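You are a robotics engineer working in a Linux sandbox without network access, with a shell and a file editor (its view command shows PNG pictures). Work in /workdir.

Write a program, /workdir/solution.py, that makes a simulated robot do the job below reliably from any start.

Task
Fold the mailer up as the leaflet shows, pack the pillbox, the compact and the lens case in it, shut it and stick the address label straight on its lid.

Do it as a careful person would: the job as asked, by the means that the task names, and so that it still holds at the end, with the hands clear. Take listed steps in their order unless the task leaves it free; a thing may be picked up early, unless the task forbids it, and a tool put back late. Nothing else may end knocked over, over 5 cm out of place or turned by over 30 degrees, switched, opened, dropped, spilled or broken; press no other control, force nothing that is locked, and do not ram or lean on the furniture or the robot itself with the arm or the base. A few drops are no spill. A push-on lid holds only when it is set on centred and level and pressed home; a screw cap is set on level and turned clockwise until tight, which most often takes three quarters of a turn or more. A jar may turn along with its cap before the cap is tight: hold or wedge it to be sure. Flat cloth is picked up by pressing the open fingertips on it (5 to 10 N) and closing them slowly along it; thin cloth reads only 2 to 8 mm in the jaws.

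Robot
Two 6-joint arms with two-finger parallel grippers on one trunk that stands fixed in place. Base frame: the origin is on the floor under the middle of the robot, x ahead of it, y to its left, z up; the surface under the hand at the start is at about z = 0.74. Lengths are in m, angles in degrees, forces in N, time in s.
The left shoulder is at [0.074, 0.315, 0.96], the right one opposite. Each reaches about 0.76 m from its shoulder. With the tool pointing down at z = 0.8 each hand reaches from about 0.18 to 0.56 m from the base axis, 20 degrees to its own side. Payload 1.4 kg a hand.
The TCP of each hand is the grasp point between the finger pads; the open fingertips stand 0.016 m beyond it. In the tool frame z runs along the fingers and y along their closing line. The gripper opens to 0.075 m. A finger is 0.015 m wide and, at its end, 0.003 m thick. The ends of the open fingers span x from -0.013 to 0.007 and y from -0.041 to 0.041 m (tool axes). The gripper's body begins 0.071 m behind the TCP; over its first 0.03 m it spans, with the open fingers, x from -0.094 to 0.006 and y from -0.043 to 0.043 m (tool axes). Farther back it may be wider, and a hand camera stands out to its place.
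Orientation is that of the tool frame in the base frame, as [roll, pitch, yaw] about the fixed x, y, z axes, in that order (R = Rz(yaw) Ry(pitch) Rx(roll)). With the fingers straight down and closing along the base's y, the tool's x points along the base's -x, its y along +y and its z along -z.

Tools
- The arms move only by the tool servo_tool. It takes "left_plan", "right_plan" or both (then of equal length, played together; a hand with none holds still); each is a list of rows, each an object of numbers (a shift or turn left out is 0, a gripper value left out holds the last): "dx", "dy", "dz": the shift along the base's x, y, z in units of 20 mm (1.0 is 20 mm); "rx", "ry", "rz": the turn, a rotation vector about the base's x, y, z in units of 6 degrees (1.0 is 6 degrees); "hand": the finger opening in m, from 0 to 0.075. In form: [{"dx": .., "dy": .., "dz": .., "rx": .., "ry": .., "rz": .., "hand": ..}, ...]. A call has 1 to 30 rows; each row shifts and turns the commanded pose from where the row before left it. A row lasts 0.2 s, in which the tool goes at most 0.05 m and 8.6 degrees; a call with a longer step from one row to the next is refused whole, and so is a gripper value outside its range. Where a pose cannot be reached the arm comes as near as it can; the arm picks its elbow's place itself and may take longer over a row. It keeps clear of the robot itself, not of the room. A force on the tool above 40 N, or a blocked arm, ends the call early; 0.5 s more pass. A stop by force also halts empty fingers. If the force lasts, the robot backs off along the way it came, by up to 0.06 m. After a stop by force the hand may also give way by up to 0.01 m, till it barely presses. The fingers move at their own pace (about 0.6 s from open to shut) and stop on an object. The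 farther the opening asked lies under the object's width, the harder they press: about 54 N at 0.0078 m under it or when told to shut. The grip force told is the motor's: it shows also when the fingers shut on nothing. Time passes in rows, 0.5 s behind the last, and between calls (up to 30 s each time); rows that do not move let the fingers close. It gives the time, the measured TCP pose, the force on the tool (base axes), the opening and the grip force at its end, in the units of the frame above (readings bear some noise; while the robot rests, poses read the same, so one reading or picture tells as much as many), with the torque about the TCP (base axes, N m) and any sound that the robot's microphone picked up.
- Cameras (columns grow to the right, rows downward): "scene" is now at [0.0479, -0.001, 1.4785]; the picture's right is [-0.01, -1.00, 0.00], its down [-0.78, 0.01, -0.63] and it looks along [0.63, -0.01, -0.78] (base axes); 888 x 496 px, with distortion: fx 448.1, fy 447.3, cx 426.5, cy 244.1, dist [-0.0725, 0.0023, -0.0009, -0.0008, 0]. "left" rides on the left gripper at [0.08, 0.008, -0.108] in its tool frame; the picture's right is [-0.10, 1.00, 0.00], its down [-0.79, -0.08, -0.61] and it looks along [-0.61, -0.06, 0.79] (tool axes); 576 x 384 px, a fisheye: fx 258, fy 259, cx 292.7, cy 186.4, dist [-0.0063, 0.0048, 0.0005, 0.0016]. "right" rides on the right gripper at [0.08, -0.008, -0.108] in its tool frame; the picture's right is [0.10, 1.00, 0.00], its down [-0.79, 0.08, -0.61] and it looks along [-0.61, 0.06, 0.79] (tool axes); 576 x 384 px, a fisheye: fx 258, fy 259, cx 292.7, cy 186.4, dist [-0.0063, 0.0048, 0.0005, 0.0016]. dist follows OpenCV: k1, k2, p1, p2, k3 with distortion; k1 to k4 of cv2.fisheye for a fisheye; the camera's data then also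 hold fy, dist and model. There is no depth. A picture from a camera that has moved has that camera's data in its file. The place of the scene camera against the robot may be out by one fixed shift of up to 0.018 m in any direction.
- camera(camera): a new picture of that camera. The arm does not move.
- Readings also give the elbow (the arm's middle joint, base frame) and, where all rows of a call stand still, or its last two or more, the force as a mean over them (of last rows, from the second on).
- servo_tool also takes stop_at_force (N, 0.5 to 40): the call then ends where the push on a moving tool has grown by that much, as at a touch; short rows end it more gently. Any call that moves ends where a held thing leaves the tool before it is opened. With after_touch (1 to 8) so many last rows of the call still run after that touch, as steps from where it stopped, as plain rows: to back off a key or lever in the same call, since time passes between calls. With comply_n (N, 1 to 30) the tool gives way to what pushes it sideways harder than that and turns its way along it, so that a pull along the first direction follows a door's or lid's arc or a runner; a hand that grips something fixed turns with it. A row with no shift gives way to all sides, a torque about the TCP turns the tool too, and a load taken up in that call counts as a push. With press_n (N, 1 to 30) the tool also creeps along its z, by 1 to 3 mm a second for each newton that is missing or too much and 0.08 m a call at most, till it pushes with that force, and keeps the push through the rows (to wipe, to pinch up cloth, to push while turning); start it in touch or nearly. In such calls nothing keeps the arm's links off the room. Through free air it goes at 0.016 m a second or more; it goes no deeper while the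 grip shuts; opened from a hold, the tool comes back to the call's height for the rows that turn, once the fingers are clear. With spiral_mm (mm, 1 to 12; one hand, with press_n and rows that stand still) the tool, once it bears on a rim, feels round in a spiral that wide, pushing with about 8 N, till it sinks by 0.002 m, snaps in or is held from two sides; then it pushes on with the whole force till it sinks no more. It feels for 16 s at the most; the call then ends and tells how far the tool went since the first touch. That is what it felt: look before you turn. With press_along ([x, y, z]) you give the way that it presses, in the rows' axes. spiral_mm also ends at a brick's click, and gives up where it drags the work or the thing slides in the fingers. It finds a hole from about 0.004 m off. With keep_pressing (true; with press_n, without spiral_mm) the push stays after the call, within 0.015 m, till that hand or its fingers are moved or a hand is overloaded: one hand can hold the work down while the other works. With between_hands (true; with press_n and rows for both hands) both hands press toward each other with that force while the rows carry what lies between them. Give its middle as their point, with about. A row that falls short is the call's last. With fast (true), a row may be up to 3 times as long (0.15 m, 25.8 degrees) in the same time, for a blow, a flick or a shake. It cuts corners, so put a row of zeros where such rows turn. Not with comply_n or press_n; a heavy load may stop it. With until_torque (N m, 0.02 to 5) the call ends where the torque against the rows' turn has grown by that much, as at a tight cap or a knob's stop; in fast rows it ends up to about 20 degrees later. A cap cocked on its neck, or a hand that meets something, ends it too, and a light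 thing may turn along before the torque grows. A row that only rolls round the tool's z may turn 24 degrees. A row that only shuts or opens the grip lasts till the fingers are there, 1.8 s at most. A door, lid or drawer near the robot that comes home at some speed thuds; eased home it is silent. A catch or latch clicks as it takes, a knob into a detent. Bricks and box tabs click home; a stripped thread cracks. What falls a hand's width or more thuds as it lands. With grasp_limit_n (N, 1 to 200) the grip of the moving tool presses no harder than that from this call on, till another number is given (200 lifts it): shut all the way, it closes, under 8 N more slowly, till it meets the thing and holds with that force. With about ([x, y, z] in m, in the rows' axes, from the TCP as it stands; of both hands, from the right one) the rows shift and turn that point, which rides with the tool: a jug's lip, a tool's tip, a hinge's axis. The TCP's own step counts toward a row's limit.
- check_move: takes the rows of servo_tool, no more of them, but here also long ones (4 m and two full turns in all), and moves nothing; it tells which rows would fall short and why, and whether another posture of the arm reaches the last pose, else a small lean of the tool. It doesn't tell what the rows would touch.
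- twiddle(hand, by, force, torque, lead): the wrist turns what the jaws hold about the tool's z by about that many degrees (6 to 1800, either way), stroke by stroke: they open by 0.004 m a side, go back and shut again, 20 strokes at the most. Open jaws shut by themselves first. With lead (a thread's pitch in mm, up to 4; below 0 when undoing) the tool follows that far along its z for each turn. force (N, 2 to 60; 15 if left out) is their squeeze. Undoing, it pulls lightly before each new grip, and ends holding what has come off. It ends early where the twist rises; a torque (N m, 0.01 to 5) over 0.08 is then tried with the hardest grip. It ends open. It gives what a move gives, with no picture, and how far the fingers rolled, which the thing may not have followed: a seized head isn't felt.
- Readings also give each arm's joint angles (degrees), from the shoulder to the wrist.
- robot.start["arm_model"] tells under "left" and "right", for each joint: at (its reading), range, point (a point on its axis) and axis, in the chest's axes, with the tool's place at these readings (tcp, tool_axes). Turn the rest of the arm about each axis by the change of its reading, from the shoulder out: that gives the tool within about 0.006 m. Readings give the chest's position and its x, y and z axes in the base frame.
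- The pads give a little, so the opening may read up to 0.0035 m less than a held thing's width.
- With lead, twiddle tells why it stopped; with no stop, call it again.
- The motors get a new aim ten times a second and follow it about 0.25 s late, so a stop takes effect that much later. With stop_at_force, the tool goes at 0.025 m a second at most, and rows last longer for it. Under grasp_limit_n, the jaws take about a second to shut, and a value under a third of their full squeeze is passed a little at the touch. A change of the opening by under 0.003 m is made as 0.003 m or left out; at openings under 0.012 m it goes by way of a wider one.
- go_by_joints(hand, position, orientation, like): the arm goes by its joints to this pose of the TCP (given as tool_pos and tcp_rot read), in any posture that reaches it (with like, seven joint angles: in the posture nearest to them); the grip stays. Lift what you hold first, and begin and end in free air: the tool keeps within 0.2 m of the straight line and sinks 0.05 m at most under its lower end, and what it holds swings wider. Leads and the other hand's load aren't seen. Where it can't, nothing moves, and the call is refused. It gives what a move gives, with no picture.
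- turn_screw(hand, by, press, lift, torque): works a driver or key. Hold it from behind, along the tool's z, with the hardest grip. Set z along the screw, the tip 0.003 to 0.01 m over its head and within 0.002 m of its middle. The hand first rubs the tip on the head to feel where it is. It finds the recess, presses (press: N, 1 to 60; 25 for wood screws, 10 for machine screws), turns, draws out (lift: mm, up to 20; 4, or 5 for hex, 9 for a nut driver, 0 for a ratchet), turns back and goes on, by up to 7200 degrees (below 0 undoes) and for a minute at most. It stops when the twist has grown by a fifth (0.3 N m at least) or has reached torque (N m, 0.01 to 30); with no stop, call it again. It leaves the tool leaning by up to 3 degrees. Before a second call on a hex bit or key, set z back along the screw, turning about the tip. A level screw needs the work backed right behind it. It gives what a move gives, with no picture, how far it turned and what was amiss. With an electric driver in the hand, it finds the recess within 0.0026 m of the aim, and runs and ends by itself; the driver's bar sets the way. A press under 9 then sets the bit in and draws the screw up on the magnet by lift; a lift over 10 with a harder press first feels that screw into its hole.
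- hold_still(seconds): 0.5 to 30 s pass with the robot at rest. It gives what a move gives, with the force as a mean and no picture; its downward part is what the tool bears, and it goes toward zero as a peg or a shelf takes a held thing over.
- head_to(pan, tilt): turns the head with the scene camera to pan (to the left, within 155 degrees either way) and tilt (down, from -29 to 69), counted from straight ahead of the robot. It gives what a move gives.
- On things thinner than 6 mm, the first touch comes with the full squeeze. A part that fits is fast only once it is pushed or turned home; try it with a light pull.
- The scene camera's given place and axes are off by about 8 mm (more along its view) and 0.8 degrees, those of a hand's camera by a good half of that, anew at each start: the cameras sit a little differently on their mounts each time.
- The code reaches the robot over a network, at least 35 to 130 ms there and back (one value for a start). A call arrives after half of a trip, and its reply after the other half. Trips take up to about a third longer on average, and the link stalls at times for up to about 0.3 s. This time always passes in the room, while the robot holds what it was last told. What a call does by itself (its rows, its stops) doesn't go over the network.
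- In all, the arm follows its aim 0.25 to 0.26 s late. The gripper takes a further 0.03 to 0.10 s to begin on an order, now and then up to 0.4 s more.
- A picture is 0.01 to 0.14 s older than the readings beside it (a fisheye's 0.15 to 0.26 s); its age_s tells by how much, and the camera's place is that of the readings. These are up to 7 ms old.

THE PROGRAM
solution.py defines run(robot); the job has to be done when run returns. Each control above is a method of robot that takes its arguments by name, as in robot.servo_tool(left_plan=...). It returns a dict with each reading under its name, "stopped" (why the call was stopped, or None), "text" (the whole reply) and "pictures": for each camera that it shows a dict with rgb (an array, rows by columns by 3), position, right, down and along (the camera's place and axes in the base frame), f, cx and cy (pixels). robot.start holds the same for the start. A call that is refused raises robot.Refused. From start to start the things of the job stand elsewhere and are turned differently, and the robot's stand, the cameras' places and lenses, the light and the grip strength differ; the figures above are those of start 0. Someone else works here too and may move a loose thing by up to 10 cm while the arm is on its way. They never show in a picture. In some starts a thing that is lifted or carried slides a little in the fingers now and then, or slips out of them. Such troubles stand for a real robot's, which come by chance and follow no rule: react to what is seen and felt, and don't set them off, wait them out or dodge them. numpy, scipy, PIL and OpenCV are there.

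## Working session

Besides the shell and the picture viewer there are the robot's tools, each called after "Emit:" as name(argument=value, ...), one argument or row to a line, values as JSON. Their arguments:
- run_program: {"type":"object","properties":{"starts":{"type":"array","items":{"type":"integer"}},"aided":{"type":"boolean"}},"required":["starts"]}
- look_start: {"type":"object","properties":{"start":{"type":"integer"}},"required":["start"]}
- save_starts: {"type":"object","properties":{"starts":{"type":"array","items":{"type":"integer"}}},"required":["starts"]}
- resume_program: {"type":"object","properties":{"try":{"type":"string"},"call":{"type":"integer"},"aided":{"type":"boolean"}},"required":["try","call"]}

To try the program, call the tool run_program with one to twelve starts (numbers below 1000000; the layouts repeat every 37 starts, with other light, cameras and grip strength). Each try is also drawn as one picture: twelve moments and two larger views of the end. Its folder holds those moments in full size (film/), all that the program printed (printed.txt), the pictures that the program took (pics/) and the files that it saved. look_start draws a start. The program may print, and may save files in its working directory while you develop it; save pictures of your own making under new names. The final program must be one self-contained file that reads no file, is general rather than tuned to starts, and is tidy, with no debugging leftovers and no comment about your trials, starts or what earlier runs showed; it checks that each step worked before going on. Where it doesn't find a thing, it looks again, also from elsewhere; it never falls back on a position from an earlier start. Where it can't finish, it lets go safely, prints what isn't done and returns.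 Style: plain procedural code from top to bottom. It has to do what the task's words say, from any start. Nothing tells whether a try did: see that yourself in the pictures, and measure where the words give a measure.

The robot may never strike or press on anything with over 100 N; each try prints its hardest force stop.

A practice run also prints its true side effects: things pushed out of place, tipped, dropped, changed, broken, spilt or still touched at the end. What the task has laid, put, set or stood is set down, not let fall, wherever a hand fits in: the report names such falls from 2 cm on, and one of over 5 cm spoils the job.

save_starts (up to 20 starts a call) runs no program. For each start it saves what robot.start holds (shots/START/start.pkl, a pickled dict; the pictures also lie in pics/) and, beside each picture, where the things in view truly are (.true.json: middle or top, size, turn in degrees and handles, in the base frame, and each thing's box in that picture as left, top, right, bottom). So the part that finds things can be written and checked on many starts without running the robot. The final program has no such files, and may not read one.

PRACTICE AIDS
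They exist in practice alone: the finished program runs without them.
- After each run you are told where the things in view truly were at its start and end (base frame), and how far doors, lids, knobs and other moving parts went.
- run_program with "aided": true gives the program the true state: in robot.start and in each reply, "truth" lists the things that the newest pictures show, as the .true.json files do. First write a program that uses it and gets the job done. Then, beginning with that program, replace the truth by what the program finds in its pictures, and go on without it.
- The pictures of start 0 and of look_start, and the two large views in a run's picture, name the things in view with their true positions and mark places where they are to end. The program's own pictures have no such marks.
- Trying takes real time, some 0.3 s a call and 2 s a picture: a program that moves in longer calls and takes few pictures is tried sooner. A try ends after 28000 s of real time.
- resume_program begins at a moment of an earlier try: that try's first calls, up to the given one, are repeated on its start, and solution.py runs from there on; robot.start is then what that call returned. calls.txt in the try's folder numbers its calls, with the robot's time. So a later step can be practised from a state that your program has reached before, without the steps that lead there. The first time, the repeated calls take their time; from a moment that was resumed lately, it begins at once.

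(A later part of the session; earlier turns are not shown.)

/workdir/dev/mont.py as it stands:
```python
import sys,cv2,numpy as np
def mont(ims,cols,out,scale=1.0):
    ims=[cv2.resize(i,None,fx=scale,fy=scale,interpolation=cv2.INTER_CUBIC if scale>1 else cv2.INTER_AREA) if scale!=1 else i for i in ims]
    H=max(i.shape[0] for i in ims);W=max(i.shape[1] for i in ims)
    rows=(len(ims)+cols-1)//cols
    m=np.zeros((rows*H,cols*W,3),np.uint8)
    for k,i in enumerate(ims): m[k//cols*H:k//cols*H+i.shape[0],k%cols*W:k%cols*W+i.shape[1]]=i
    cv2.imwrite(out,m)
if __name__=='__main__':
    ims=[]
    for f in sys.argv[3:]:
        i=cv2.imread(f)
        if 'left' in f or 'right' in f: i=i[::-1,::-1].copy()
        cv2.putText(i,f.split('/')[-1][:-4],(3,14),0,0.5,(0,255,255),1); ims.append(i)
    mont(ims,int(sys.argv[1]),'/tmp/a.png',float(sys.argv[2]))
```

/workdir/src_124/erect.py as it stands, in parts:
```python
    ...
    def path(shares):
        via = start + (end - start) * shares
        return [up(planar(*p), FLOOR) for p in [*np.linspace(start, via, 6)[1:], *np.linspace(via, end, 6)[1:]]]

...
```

View /tmp/a.png

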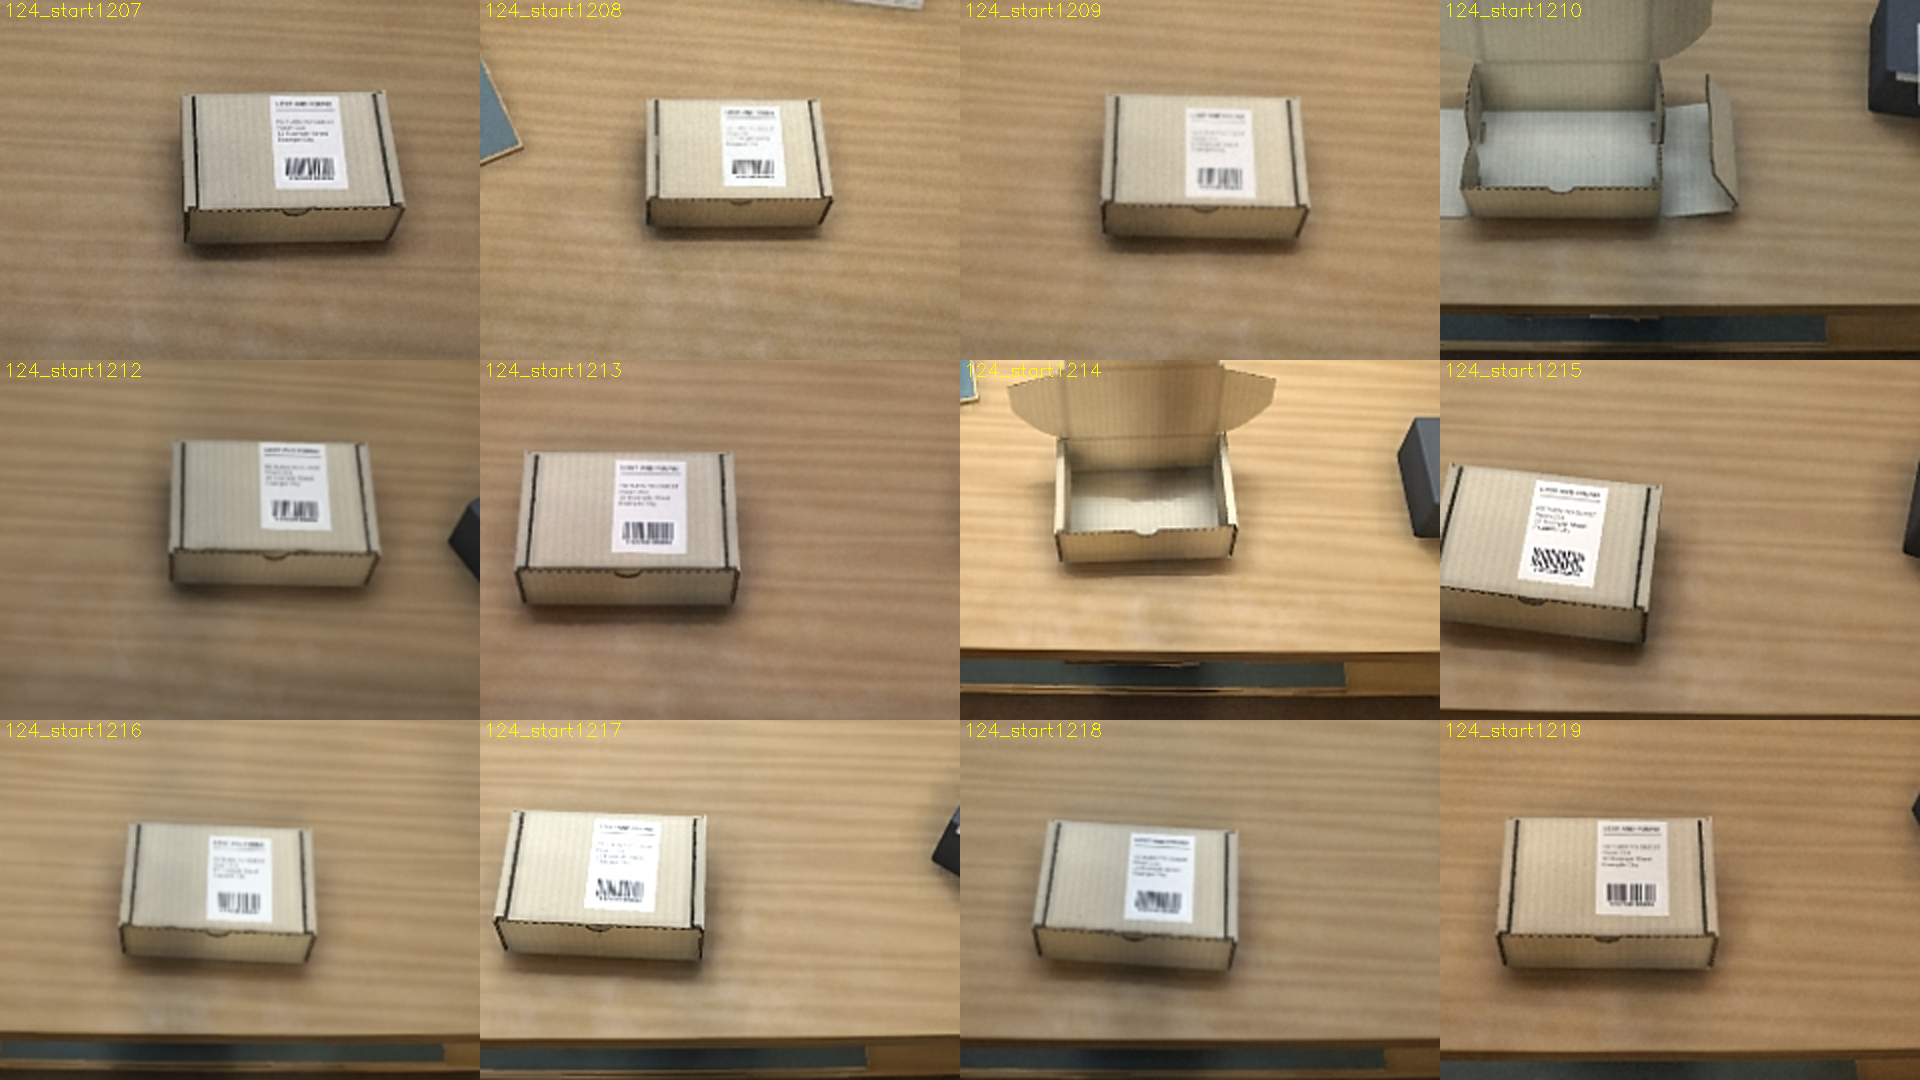

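```bash
cd /workdir && cat dev/ends.py; ls runs/124_start1210 runs/124_start1210/pics | head -100; sed -n 325,440p runs/124_start1210/calls.txt | cut -c1-150
```

```text
# python3 dev/ends.py RUNPREFIX : last scene picture of each try, cropped round the mailer
import sys,glob,cv2,os
sys.path.append('/workdir/dev')
from mont import mont
ims=[]
for p in sys.argv[1:]:
  for d in sorted(glob.glob('/workdir/runs/%s*'%p)):
    f=sorted(glob.glob(d+'/pics/*scene.png'),key=lambda f:int(os.path.basename(f).split('_')[0]))[-1]
    i=cv2.imread(f)[200:380,340:580].copy()
    i=cv2.resize(i,None,fx=2,fy=2,interpolation=cv2.INTER_CUBIC)
    cv2.putText(i,os.path.basename(d),(3,16),0,0.6,(0,255,255),1);ims.append(i)
mont(ims,min(4,len(ims)),'/tmp/a.png',1.0)
runs/124_start1210:
calls.txt
film
film.png
pics
printed.txt
solution.py

runs/124_start1210/pics:
000_left.json
000_left.png
000_right.json
000_right.png
000_scene.json
000_scene.png
003_scene.json
003_scene.png
008_left.json
008_left.png
012_left.json
012_left.png
016_left.json
016_left.png
020_left.json
020_left.png
023_left.json
023_left.png
027_left.json
027_left.png
031_left.json
031_left.png
039_right.json
039_right.png
042_right.json
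042_right.png
046_right.json
046_right.png
049_right.json
049_right.png
052_right.json
052_right.png
056_right.json
056_right.png
060_right.json
060_right.png
065_scene.json
065_scene.png
066_scene.json
066_scene.png
067_scene.json
067_scene.png
078_scene.json
078_scene.png
088_scene.json
088_scene.png
091_scene.json
091_scene.png
117_scene.json
117_scene.png
119_scene.json
119_scene.png
134_scene.json
134_scene.png
136_scene.json
136_scene.png
149_scene.json
149_scene.png
163_scene.json
163_scene.png
168_scene.json
168_scene.png
198_scene.json
198_scene.png
199_scene.json
199_scene.png
204_scene.json
204_scene.png
210_scene.json
210_scene.png
233_scene.json
233_scene.png
259_scene.json
259_scene.png
274_scene.json
274_scene.png
299_scene.json
299_scene.png
313_scene.json
313_scene.png
351_scene.json
351_scene.png
382_scene.json
382_scene.png
390_scene.json
390_scene.png
420_scene.json
420_scene.png
434_scene.json
434_scene.png
442_scene.json
325 651.0 s servo_tool
326 652.3 s servo_tool
327 654.6 s servo_tool
328 657.4 s servo_tool
329 660.5 s servo_tool
330 661.5 s servo_tool
331 662.8 s servo_tool
332 663.9 s servo_tool
333 664.9 s servo_tool
334 666.8 s servo_tool
335 669.2 s servo_tool
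336 671.6 s servo_tool
337 673.5 s servo_tool
338 674.8 s servo_tool
339 676.0 s servo_tool
340 678.3 s servo_tool
341 681.3 s servo_tool
342 683.8 s servo_tool
343 686.8 s servo_tool
344 686.9 s camera
345 694.4 s servo_tool
346 695.4 s servo_tool
347 696.5 s servo_tool
348 697.5 s servo_tool
349 698.5 s servo_tool
350 700.0 s servo_tool
351 703.9 s servo_tool
352 704.0 s camera
353 709.0 s servo_tool
354 710.0 s servo_tool
355 711.0 s servo_tool
356 712.1 s servo_tool
357 713.1 s servo_tool
358 715.8 s servo_tool
359 719.9 s servo_tool
360 721.5 s servo_tool
361 723.0 s servo_tool
362 725.8 s servo_tool
363 726.9 s servo_tool
364 727.9 s servo_tool
365 729.0 s servo_tool
366 730.0 s servo_tool
367 737.2 s servo_tool
368 738.6 s servo_tool
369 740.1 s servo_tool
370 741.5 s servo_tool
371 742.4 s servo_tool
372 744.7 s servo_tool
373 745.5 s go_by_joints
374 748.6 s servo_tool
375 750.0 s servo_tool
376 751.5 s servo_tool
377 752.3 s servo_tool
378 754.6 s servo_tool
379 755.5 s go_by_joints
380 758.2 s servo_tool
381 758.4 s camera
382 766.1 s servo_tool
383 767.1 s servo_tool
384 768.2 s servo_tool
385 769.3 s servo_tool
386 770.3 s servo_tool
387 771.8 s servo_tool
388 773.2 s servo_tool
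389 774.5 s servo_tool
390 775.5 s servo_tool
391 776.6 s servo_tool
392 778.0 s servo_tool
393 779.8 s servo_tool
394 784.3 s servo_tool
395 784.5 s camera
396 789.2 s servo_tool
397 790.3 s servo_tool
398 791.3 s servo_tool
399 792.3 s servo_tool
400 793.4 s servo_tool
401 794.9 s servo_tool
402 797.9 s servo_tool
403 798.1 s camera
404 802.8 s servo_tool
405 803.9 s servo_tool
406 804.9 s servo_tool
407 806.0 s servo_tool
408 807.0 s servo_tool
409 809.7 s servo_tool
410 813.8 s servo_tool
411 815.2 s servo_tool
412 816.8 s servo_tool
413 819.6 s servo_tool
414 820.7 s servo_tool
415 822.0 s servo_tool
416 823.0 s servo_tool
417 824.0 s servo_tool
418 830.7 s servo_tool
419 832.3 s servo_tool
420 834.0 s servo_tool
421 835.5 s servo_tool
422 836.3 s servo_tool
423 838.5 s servo_tool
424 839.4 s go_by_joints
425 842.7 s servo_tool
426 844.1 s servo_tool
427 845.6 s servo_tool
428 846.4 s servo_tool
429 848.7 s servo_tool
430 849.5 s go_by_joints
431 852.3 s servo_tool
432 852.4 s camera
433 859.5 s servo_tool
434 860.5 s servo_tool
435 861.6 s servo_tool
436 862.6 s servo_tool
437 863.7 s servo_tool
438 865.1 s servo_tool
439 868.1 s servo_tool
440 868.3 s camera
```

```bash
cd /workdir && grep -n camera runs/124_start1210/calls.txt | sed -n 30,70p; ls runs/124_start1210/pics/*.png | sed -n 33,80p; python3 - <<'E'
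import sys,glob,cv2,os
sys.path.append('/workdir/dev')
from mont import mont
t='124_start1210'
L=[l.split() for l in open('/workdir/runs/%s/calls.txt'%t) if l.split() and l.split()[0].isdigit()]
cams=[int(l[0]) for l in L if l[3]=='camera']
fs=sorted(glob.glob('/workdir/runs/%s/pics/*.png'%t),key=lambda f:int(os.path.basename(f).split('_')[0]))
print(len(fs),len(cams))
fs=fs[len(fs)-len(cams):]
ims=[]
for f,n in zip(fs,cams):
    if 160<n<520:
        i=cv2.imread(f)[150:390,300:660]
        i=cv2.resize(i,(450,300))
        cv2.putText(i,'%s call %d'%(os.path.basename(f),n),(3,16),0,0.55,(0,255,255),1);ims.append(i)
mont(ims[-20:],4,'/tmp/a.png',1.0)
E
```

```text
170:170 335.8 s camera
175:175 341.3 s camera
181:181 357.2 s camera
202:202 400.8 s camera
226:226 453.6 s camera
240:240 483.8 s camera
264:264 531.9 s camera
278:278 559.5 s camera
314:314 625.6 s camera
344:344 686.9 s camera
352:352 704.0 s camera
381:381 758.4 s camera
395:395 784.5 s camera
403:403 798.1 s camera
432:432 852.4 s camera
440:440 868.3 s camera
504:504 1001.7 s camera
524:524 1036.8 s camera
543:543 1068.8 s camera
563:563 1102.7 s camera
581:581 1133.8 s camera
595:595 1159.1 s camera
runs/124_start1210/pics/199_scene.png
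runs/124_start1210/pics/204_scene.png
runs/124_start1210/pics/210_scene.png
runs/124_start1210/pics/233_scene.png
runs/124_start1210/pics/259_scene.png
runs/124_start1210/pics/274_scene.png
runs/124_start1210/pics/299_scene.png
runs/124_start1210/pics/313_scene.png
runs/124_start1210/pics/351_scene.png
runs/124_start1210/pics/382_scene.png
runs/124_start1210/pics/390_scene.png
runs/124_start1210/pics/420_scene.png
runs/124_start1210/pics/434_scene.png
runs/124_start1210/pics/442_scene.png
runs/124_start1210/pics/472_scene.png
runs/124_start1210/pics/480_scene.png
runs/124_start1210/pics/546_scene.png
runs/124_start1210/pics/566_scene.png
runs/124_start1210/pics/585_scene.png
runs/124_start1210/pics/605_scene.png
runs/124_start1210/pics/623_scene.png
runs/124_start1210/pics/637_scene.png
54 51
```

View /tmp/a.png

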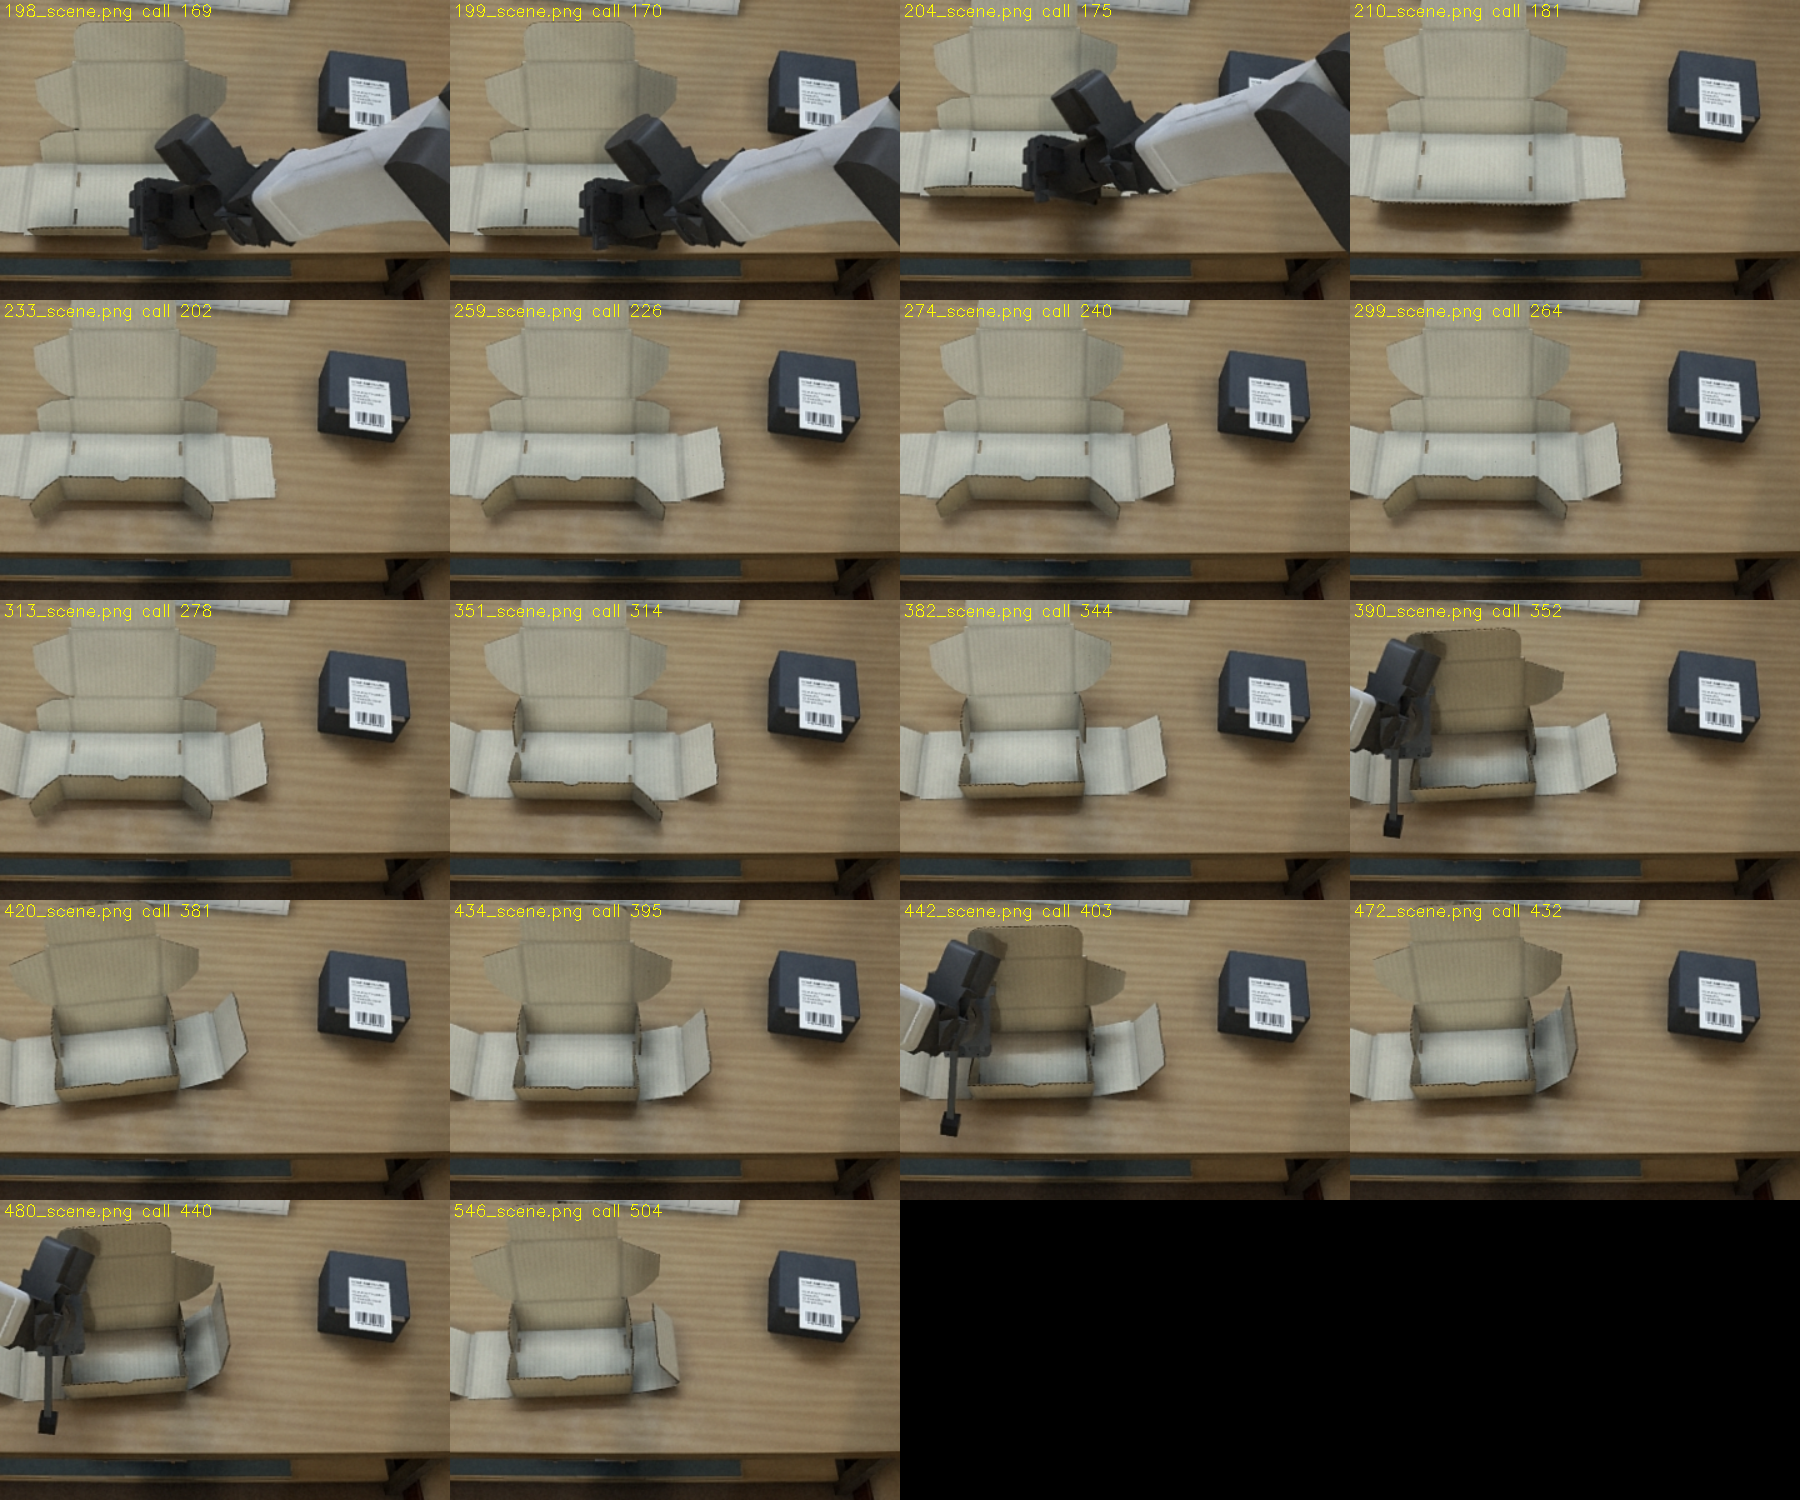

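```bash
cd /workdir && sed -n 1,130p src/erect.py && cat src/card.py
```

```text
OTHER = {'left': 'right', 'right': 'left'}
WALL = 0.063
# A flap that is pried off the table: its crease (x across it, toward the floor), which way round the hand stands
# to it, and the hand's pitch.
FRONT = planar(-0.0565, 0.04), -1, 38
INNER = planar(0, 0.158, -90), 1, 27
ON_FLAT_TUCK = pose((0.243, 0.055, 0.002), 110, 40)
# The way from there round the raised floor, high enough for the hand's camera to pass over the feeder.
OFF_FLAT_TUCK = [pose((0.22, 0.12, 0.075), 110, 40), pose((0.2, 0.25, 0.09), 110, 36), pose((0.0, 0.32, 0.18), 140, 10)]


def in_base(hand, key, B):
    """A key is a pose or (pose, opening, push) in the axes B, as the left hand would play it."""
    T, grip, push = (key + (None,) * 2)[:3] if isinstance(key, tuple) else (key, None, None)
    if push is not None:
        s = SIDE[hand]
        push = ((wrench(push) * (1, s, 1, s, 1, s)).reshape(2, 3) @ B[:3, :3].T).ravel()
    return None if T is None else B @ mirror(hand, T), grip, push


def play(hand, keys, speed=0.06, rest=1, **options):
    """Lead the hand through keys in the mailer's axes."""
    move(speed, rest, options, **{hand: [in_base(hand, key, S['box']) for key in keys]})


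def strain(hand, keys, speed=0.06, gain=0.7):
    """Play keys under load, a call each, making up for what the hand falls short by."""
    for key in keys:
        play(hand, [key], speed)
        make_up(hand, gain)


def approach(hand, keys):
    play(hand, keys, 0.15)
    settle(hand)


def local(hand):
    return mirror(hand, inv(S['box']) @ where(hand))


def panel(name, **angles):
    """Frame of a panel, of the left one where there are two, at these angles."""
    def full(part):
        return part if part in PANELS else 'left ' + part.replace('_', ' ')
    return panel_frames({full(part): a for part, a in angles.items()})[full(name)]


def hold(hand, T, force=18, high=0.08):
    """Press the shut fingertips on the card."""
    approach(hand, [(up(T, high), 0.0), up(T, 0.016)])
    play(hand, [T, (None, None, (0, 0, -force))], 0.03)


def lift_off(hand, high=0.09):
    unload(hand)
    move(**{hand: [up(wanted(hand), 0.01), up(wanted(hand), high)]})


def jaws(flap, x, z, roll=0, y=0):
    """The hand across a flap's crease, with the point y of its closing line at x and z."""
    crease, way, pitch = flap
    return crease @ pose((x, 0, z), -90 * way, pitch, way * roll, (0.005, -way * y, 0))


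def pry(hand, flap, strokes):
    """One fingertip holds the card down at the crease, while the other presses on the flap's edge and rolls it up."""
    crease, way, _ = flap
    inward, x = crease[:3, 0], 0.0075
    for _ in range(strokes):
        play(hand, [jaws(flap, x, 0.01, 2, WIDE / 2)], 0.12)
        settle(hand, tries=3)
        play(hand, [jaws(flap, x, 0.002, 2, WIDE / 2)], 0.02)
        play(hand, [(None, None, 1.5 * inward + (0, 0, -10)), (None, None, 3 * inward + (0, 0, -22))], rest=2)
        stay(hand, 1, 0.042, grasp_limit_n=13)
        gap = width(hand)
        x = apply(inv(crease) @ local(hand), (0.005, -way * gap / 2, 0))[0]
        note('squeezed', gap, '%.1f' % (x * 1000))  #dev
        play(hand, [(jaws(flap, x, 0.002, roll, gap / 2), None, inward + (0, 0, -22))
                    for roll in (-5, -15, -28, -36, -43)], rest=6)
        play(hand, [(jaws(flap, x, 0.002, -43, WIDE / 2), WIDE, (0, 0, -10))], 0.12, grasp_limit_n=200)
        x = 0.004
        play(hand, [(jaws(flap, x, 0.008, -38, WIDE / 2), None, NO_PUSH), jaws(flap, x, 0.011, -20, WIDE / 2)], 0.12)
    play(hand, [jaws(flap, x, 0.1, -5, WIDE / 2)], 0.15)


def pry_up(hand, flap, name, enough):
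    """Pry at a flat flap until it stays up by enough degrees to be gripped."""
    for _ in range(5):
        if S['angles'].get(name, 0) >= enough:
            return
        play(hand, [(jaws(flap, 0.0075, 0.1, 2, WIDE / 2), WIDE), jaws(flap, 0.0075, 0.04, 2, WIDE / 2)], 0.15)
        if flap is FRONT and has_moved():
            lift_off(hand)
            raise Failed('the mailer was moved')
        pry(hand, flap, 2 if S['angles'].get(name, 0) < 12 else 1)
        park(hand)
        look({name: 28}, free={name: (-3, 60)})
    if S['angles'][name] < enough - 6:
        raise Failed('a flap would not come up')


def take(hand, flap, angle, slack=0.0, push=NO_PUSH):
    """Shut the jaws on a slanting flap, raising it upright as they shut. Where it holds them apart, lean back with it."""
    deep = min(0.026, WALL * math.sin(math.radians(angle)) - 0.002)
    keys = []
    for a in np.radians(np.linspace(min(angle, 80), 90, 7)):
        gap = min(deep / math.tan(a) + CARD / math.sin(a) + slack, WIDE - 0.004) * (a < 1.57)
        keys.append((jaws(flap, -WALL * math.cos(a) - 0.0015, WALL * math.sin(a) - deep, 0, -gap / 2), gap, push))
    T, gap, _ = keys[0]
    T, gap = moved(T, *flap[0][:3, 0] * -0.003), min(gap + 0.012, WIDE)
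    approach(hand, [(up(T, 0.08), gap), up(T, 0.004)])
    play(hand, keys, 0.05, 3)
    note('shut to', width(hand), S['reply'][hand + '_grip_force'])  #dev
    if width(hand) > 0.0026:
        play(hand, [(jaws(flap, (deep - WALL) * 0.28 - 0.0015, (WALL - deep) * 0.96, 16), None, np.divide(push, 2))], rest=3)
    clamp(hand, 'a flap')


def room(points):
    """How far the points are from the board, and from the feeder."""
    return outside(points, S['board'], 0.13, 0.25), outside(points, S['label'] @ planar(0.025, 0), 0.145, 0.12)


def work_place():
    """The y at which the mailer and the hands have most room between the board and the feeder."""
    def merit(y):
        fingers = room(np.array([(0.42 + x, y + side, 0) for x in (-0.02, 0.02) for side in (-0.235, 0.235)]))[0]


def make_creases(step=0.004):
    """Points along the creases: the panel that turns about them, their place and the way into that panel."""
    names, pts, ways = [], [], []
    for name, (parent, point, out, outline) in PANELS.items():
        ends = np.array([p for p in outline if abs(np.subtract(p, point) @ out) < 1e-6])
        if parent:
            n = int(np.linalg.norm(ends[-1] - ends[0]) / step)
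            for t in (np.arange(n) + 0.5) / n:
                names.append(name), pts.append([*(ends[0] + t * (ends[-1] - ends[0])), 0]), ways.append([*out, 0])
    return np.array(names), np.array(pts), np.array(ways, float)


def make_chart():
    """The flat blank, a pixel to the millimetre, with the number of the panel in each pixel."""
    chart = np.full((512, 512), 255, np.uint8)
    for k, panel in enumerate(PANELS.values()):
        cv2.fillPoly(chart, [np.round(np.array(panel[3])[:, ::-1] * 1000 + (255, 150)).astype(np.int32)], k)
    return chart


NAMES = list(PANELS)
CREASE_PANEL, CREASE, CREASE_IN = make_creases()
EDGE = np.r_[RIM, CREASE]
EDGE_OUT = np.r_[RIM_OUT, -CREASE_IN]
EDGE_PANEL = np.array([NAMES.index(n) for n in [*RIM_PANEL, *CREASE_PANEL]])
EDGE_PARENT = np.array([NAMES.index(n) for n in [*RIM_PANEL, *(PANELS[n][0] for n in CREASE_PANEL)]])
CHART = make_chart()
ARM_BLOCKS = ((1, (-0.05, -0.055, -0.03), (0.05, 0.055, 0.3)), (2, (-0.11, -0.05, -0.04), (-0.01, 0.05, 0.28)),
              (3, (-0.095, -0.04, -0.035), (0.035, 0.04, 0.108)), (6, (-0.096, -0.05, -0.17), (0.008, 0.05, -0.06)),
              (6, (0, -0.022, -0.128), (0.1, 0.022, -0.093)), (6, (-0.06, -0.055, -0.06), (0.008, 0.055, -0.02)),
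              (6, (-0.03, -0.045, -0.02), (0.008, 0.045, TIP)))


def card_edges(angles, eye):
    """The folded card's edges that show from eye, in the mailer's axes: their places, their directions,
    how far each shows as a dark cut rather than as a step, and their panels."""
    F = np.array(list(panel_frames(angles).values()))
    R = F[EDGE_PANEL, :3, :3]
    P = np.einsum('nij,nj->ni', R, EDGE) + F[EDGE_PANEL, :3, 3]
    out, face, other = np.einsum('nij,nj->ni', R, EDGE_OUT), R[:, :, 2], F[EDGE_PARENT, :3, 2]
    view = eye - P
    view /= np.linalg.norm(view, axis=1, keepdims=True)
    crease = EDGE_PANEL != EDGE_PARENT
    cut = np.clip((out * view).sum(1) / 0.4, 0, 1) * ~crease * (P[:, 2] > 0.004)
    middle = (face + other) / 2
    P = P + middle * (np.sign((middle * view).sum(1)) * (1 - cut) * CARD / 2)[:, None]
    seen = ~crease | ((face * other).sum(1) < 0.85)
    for k, T in enumerate(F):
        a, b = (P + view * 0.004 - T[:3, 3]) @ T[:3, :3], (eye - T[:3, 3]) @ T[:3, :3]
        hit = a[:, :2] + (b[:2] - a[:, :2]) * (a[:, 2] / (a[:, 2] - b[2] + 1e-9))[:, None]
        i, j = np.clip(hit * 1000 + (150.5, 255.5), 0, 511).astype(int).T
        seen &= (a[:, 2] * b[2] > 0) | (CHART[i, j] != k) | (EDGE_PANEL == k) | (EDGE_PARENT == k)
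    return P[seen], np.cross(out, face)[seen], cut[seen], EDGE_PANEL[seen]


def arms_in(pic, C):
    """Mask of the pixels that the arms may cover."""
    mask = np.zeros(pic['rgb'].shape[:2], np.uint8)
    for hand in SIDE:
        L = links(hand, joints(hand))
        for k, low, high in ARM_BLOCKS:
            uv = project(pic, C, apply(L[k], list(itertools.product(*zip(low, high)))))
            cv2.fillConvexPoly(mask, cv2.convexHull(np.round(uv).astype(np.int32)), 1)
    return cv2.dilate(mask, np.ones((7, 7), np.uint8))


def edge_maps(pic, hidden):
    """For eight directions, how much each pixel looks like a step and like a dark line; 0 is no evidence."""
    level = cv2.GaussianBlur(np.log(pic['rgb'].astype(np.float32) + 10), (0, 0), 0.8)
    gy, gx = np.gradient(level, axis=(0, 1))
    grey = level.mean(2)
    xx, yy, xy = (cv2.Sobel(grey, -1, i, j, ksize=3) / 4 for i, j in ((2, 0), (0, 2), (1, 1)))
    maps = np.zeros((2, 8) + grey.shape, np.float32)
    for k in range(8):
        c, s = math.cos(k * math.pi / 8), math.sin(k * math.pi / 8)
        across, along = c * gx + s * gy, c * gy - s * gx
        step = np.maximum(np.abs(across).max(2) - 0.7 * np.abs(along).max(2), 0)
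        line = np.maximum(c * c * xx + 2 * c * s * xy + s * s * yy, 0)
        maps[:, k] = step / (step + 0.06) - 0.22, line / (line + 0.05) - 0.15
    return maps * (hidden == 0)


def evidence(pic, maps, X, edges, shifts=np.zeros((1, 3))):
    """How well each edge is borne out, with the mailer at X in the camera's axes and moved by each of the shifts."""
    P, along, cut, _ = edges
    at = lens(pic, apply(X, P))
    d = lens(pic, apply(X, P + along * 0.004)) - at
    length = np.linalg.norm(d, axis=1)
    # Edges that fall on each other in the picture share their evidence.
    pairs = cKDTree(at).query_pairs(3.0, output_type='ndarray').T
    near = np.exp(-((at[pairs[0]] - at[pairs[1]]) ** 2).sum(1) / 2.9)
    crowd = length + sum(np.bincount(a, near * length[b], len(at)) for a, b in (pairs, pairs[::-1]))
    way = np.round(np.arctan2(d[:, 0], -d[:, 1]) * 8 / math.pi).astype(int) % 8
    height, width = maps.shape[2:]
    uv = np.clip(lens(pic, apply(X, P + shifts[:, None])), 0, (width - 1, height - 1)).astype(np.float32)
    uv[..., 1] += way * height
    step, line = (sample(m.reshape(-1, width), uv) for m in maps)
    return (cut * line + (1 - cut) * step) * length / np.maximum(crowd, 3.0)


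def place_card(pic, C, maps, B, edges, reach, step, turns):
    """The best pose on a grid around B."""
    line = np.arange(-reach, reach + step / 2, step)
    shifts = np.array([(x, y, 0) for x in line for y in line])
    scores = np.array([evidence(pic, maps, inv(C) @ B @ planar(0, 0, a), edges, shifts).sum(1) for a in turns])
    i, j = np.unravel_index(scores.argmax(), scores.shape)
    return B @ planar(0, 0, turns[i]) @ frame(None, shifts[j])


def search_card(pic, C, maps, B, angles, reach, turn):
    """The mailer's rough pose, far and wide around B."""
    wide = np.array([[cv2.blur(cv2.dilate(m, np.ones((5, 5))), (3, 3)) for m in kind] for kind in maps])
    edges = [e[::4] for e in card_edges(angles, apply(inv(B), C[:3, 3]))]
    return place_card(pic, C, wide, B, edges, reach, 0.008, np.arange(-turn, turn + 1, 4))


def fit_card(pic, C, maps, B, guess, free):
    """The mailer's pose near B and its free angles, each within its range. Also gives how well they fit (0 to 1)."""
    angles = dict(guess)

    def edges():
        return card_edges(angles, apply(inv(B), C[:3, 3]))

    def scan(name, values):
        scores = []
        for angles[name] in values:
            scores.append(evidence(pic, maps, inv(C) @ B, edges()).sum() - 0.02 * abs(angles[name] - guess.get(name, 0)))
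        angles[name] = float(values[np.argmax(scores)])

    B = place_card(pic, C, maps, B, [e[::2] for e in edges()], 0.016, 0.002, np.arange(-7, 7.1, 1))
    for size in (1, 1, 0.5, 0.2) if len(free) > 1 else (1, 0.5, 0.2):
        for name in sorted(free, key=NAMES.index):
            low, high = free[name]
            near = np.clip(angles.get(name, 0) + size * np.arange(-5, 5.1), low, high)
            scan(name, np.arange(low, high + 1, 1.5) if size == 1 else near)
        B = place_card(pic, C, maps, B, edges(), 0.004 * size, 0.001 * size, np.arange(-3, 4) * 0.5 * size)
    found = evidence(pic, maps, inv(C) @ B, edges())[0]
    return B, angles, found.sum() / (np.count_nonzero(found) + 40) / 0.33
```

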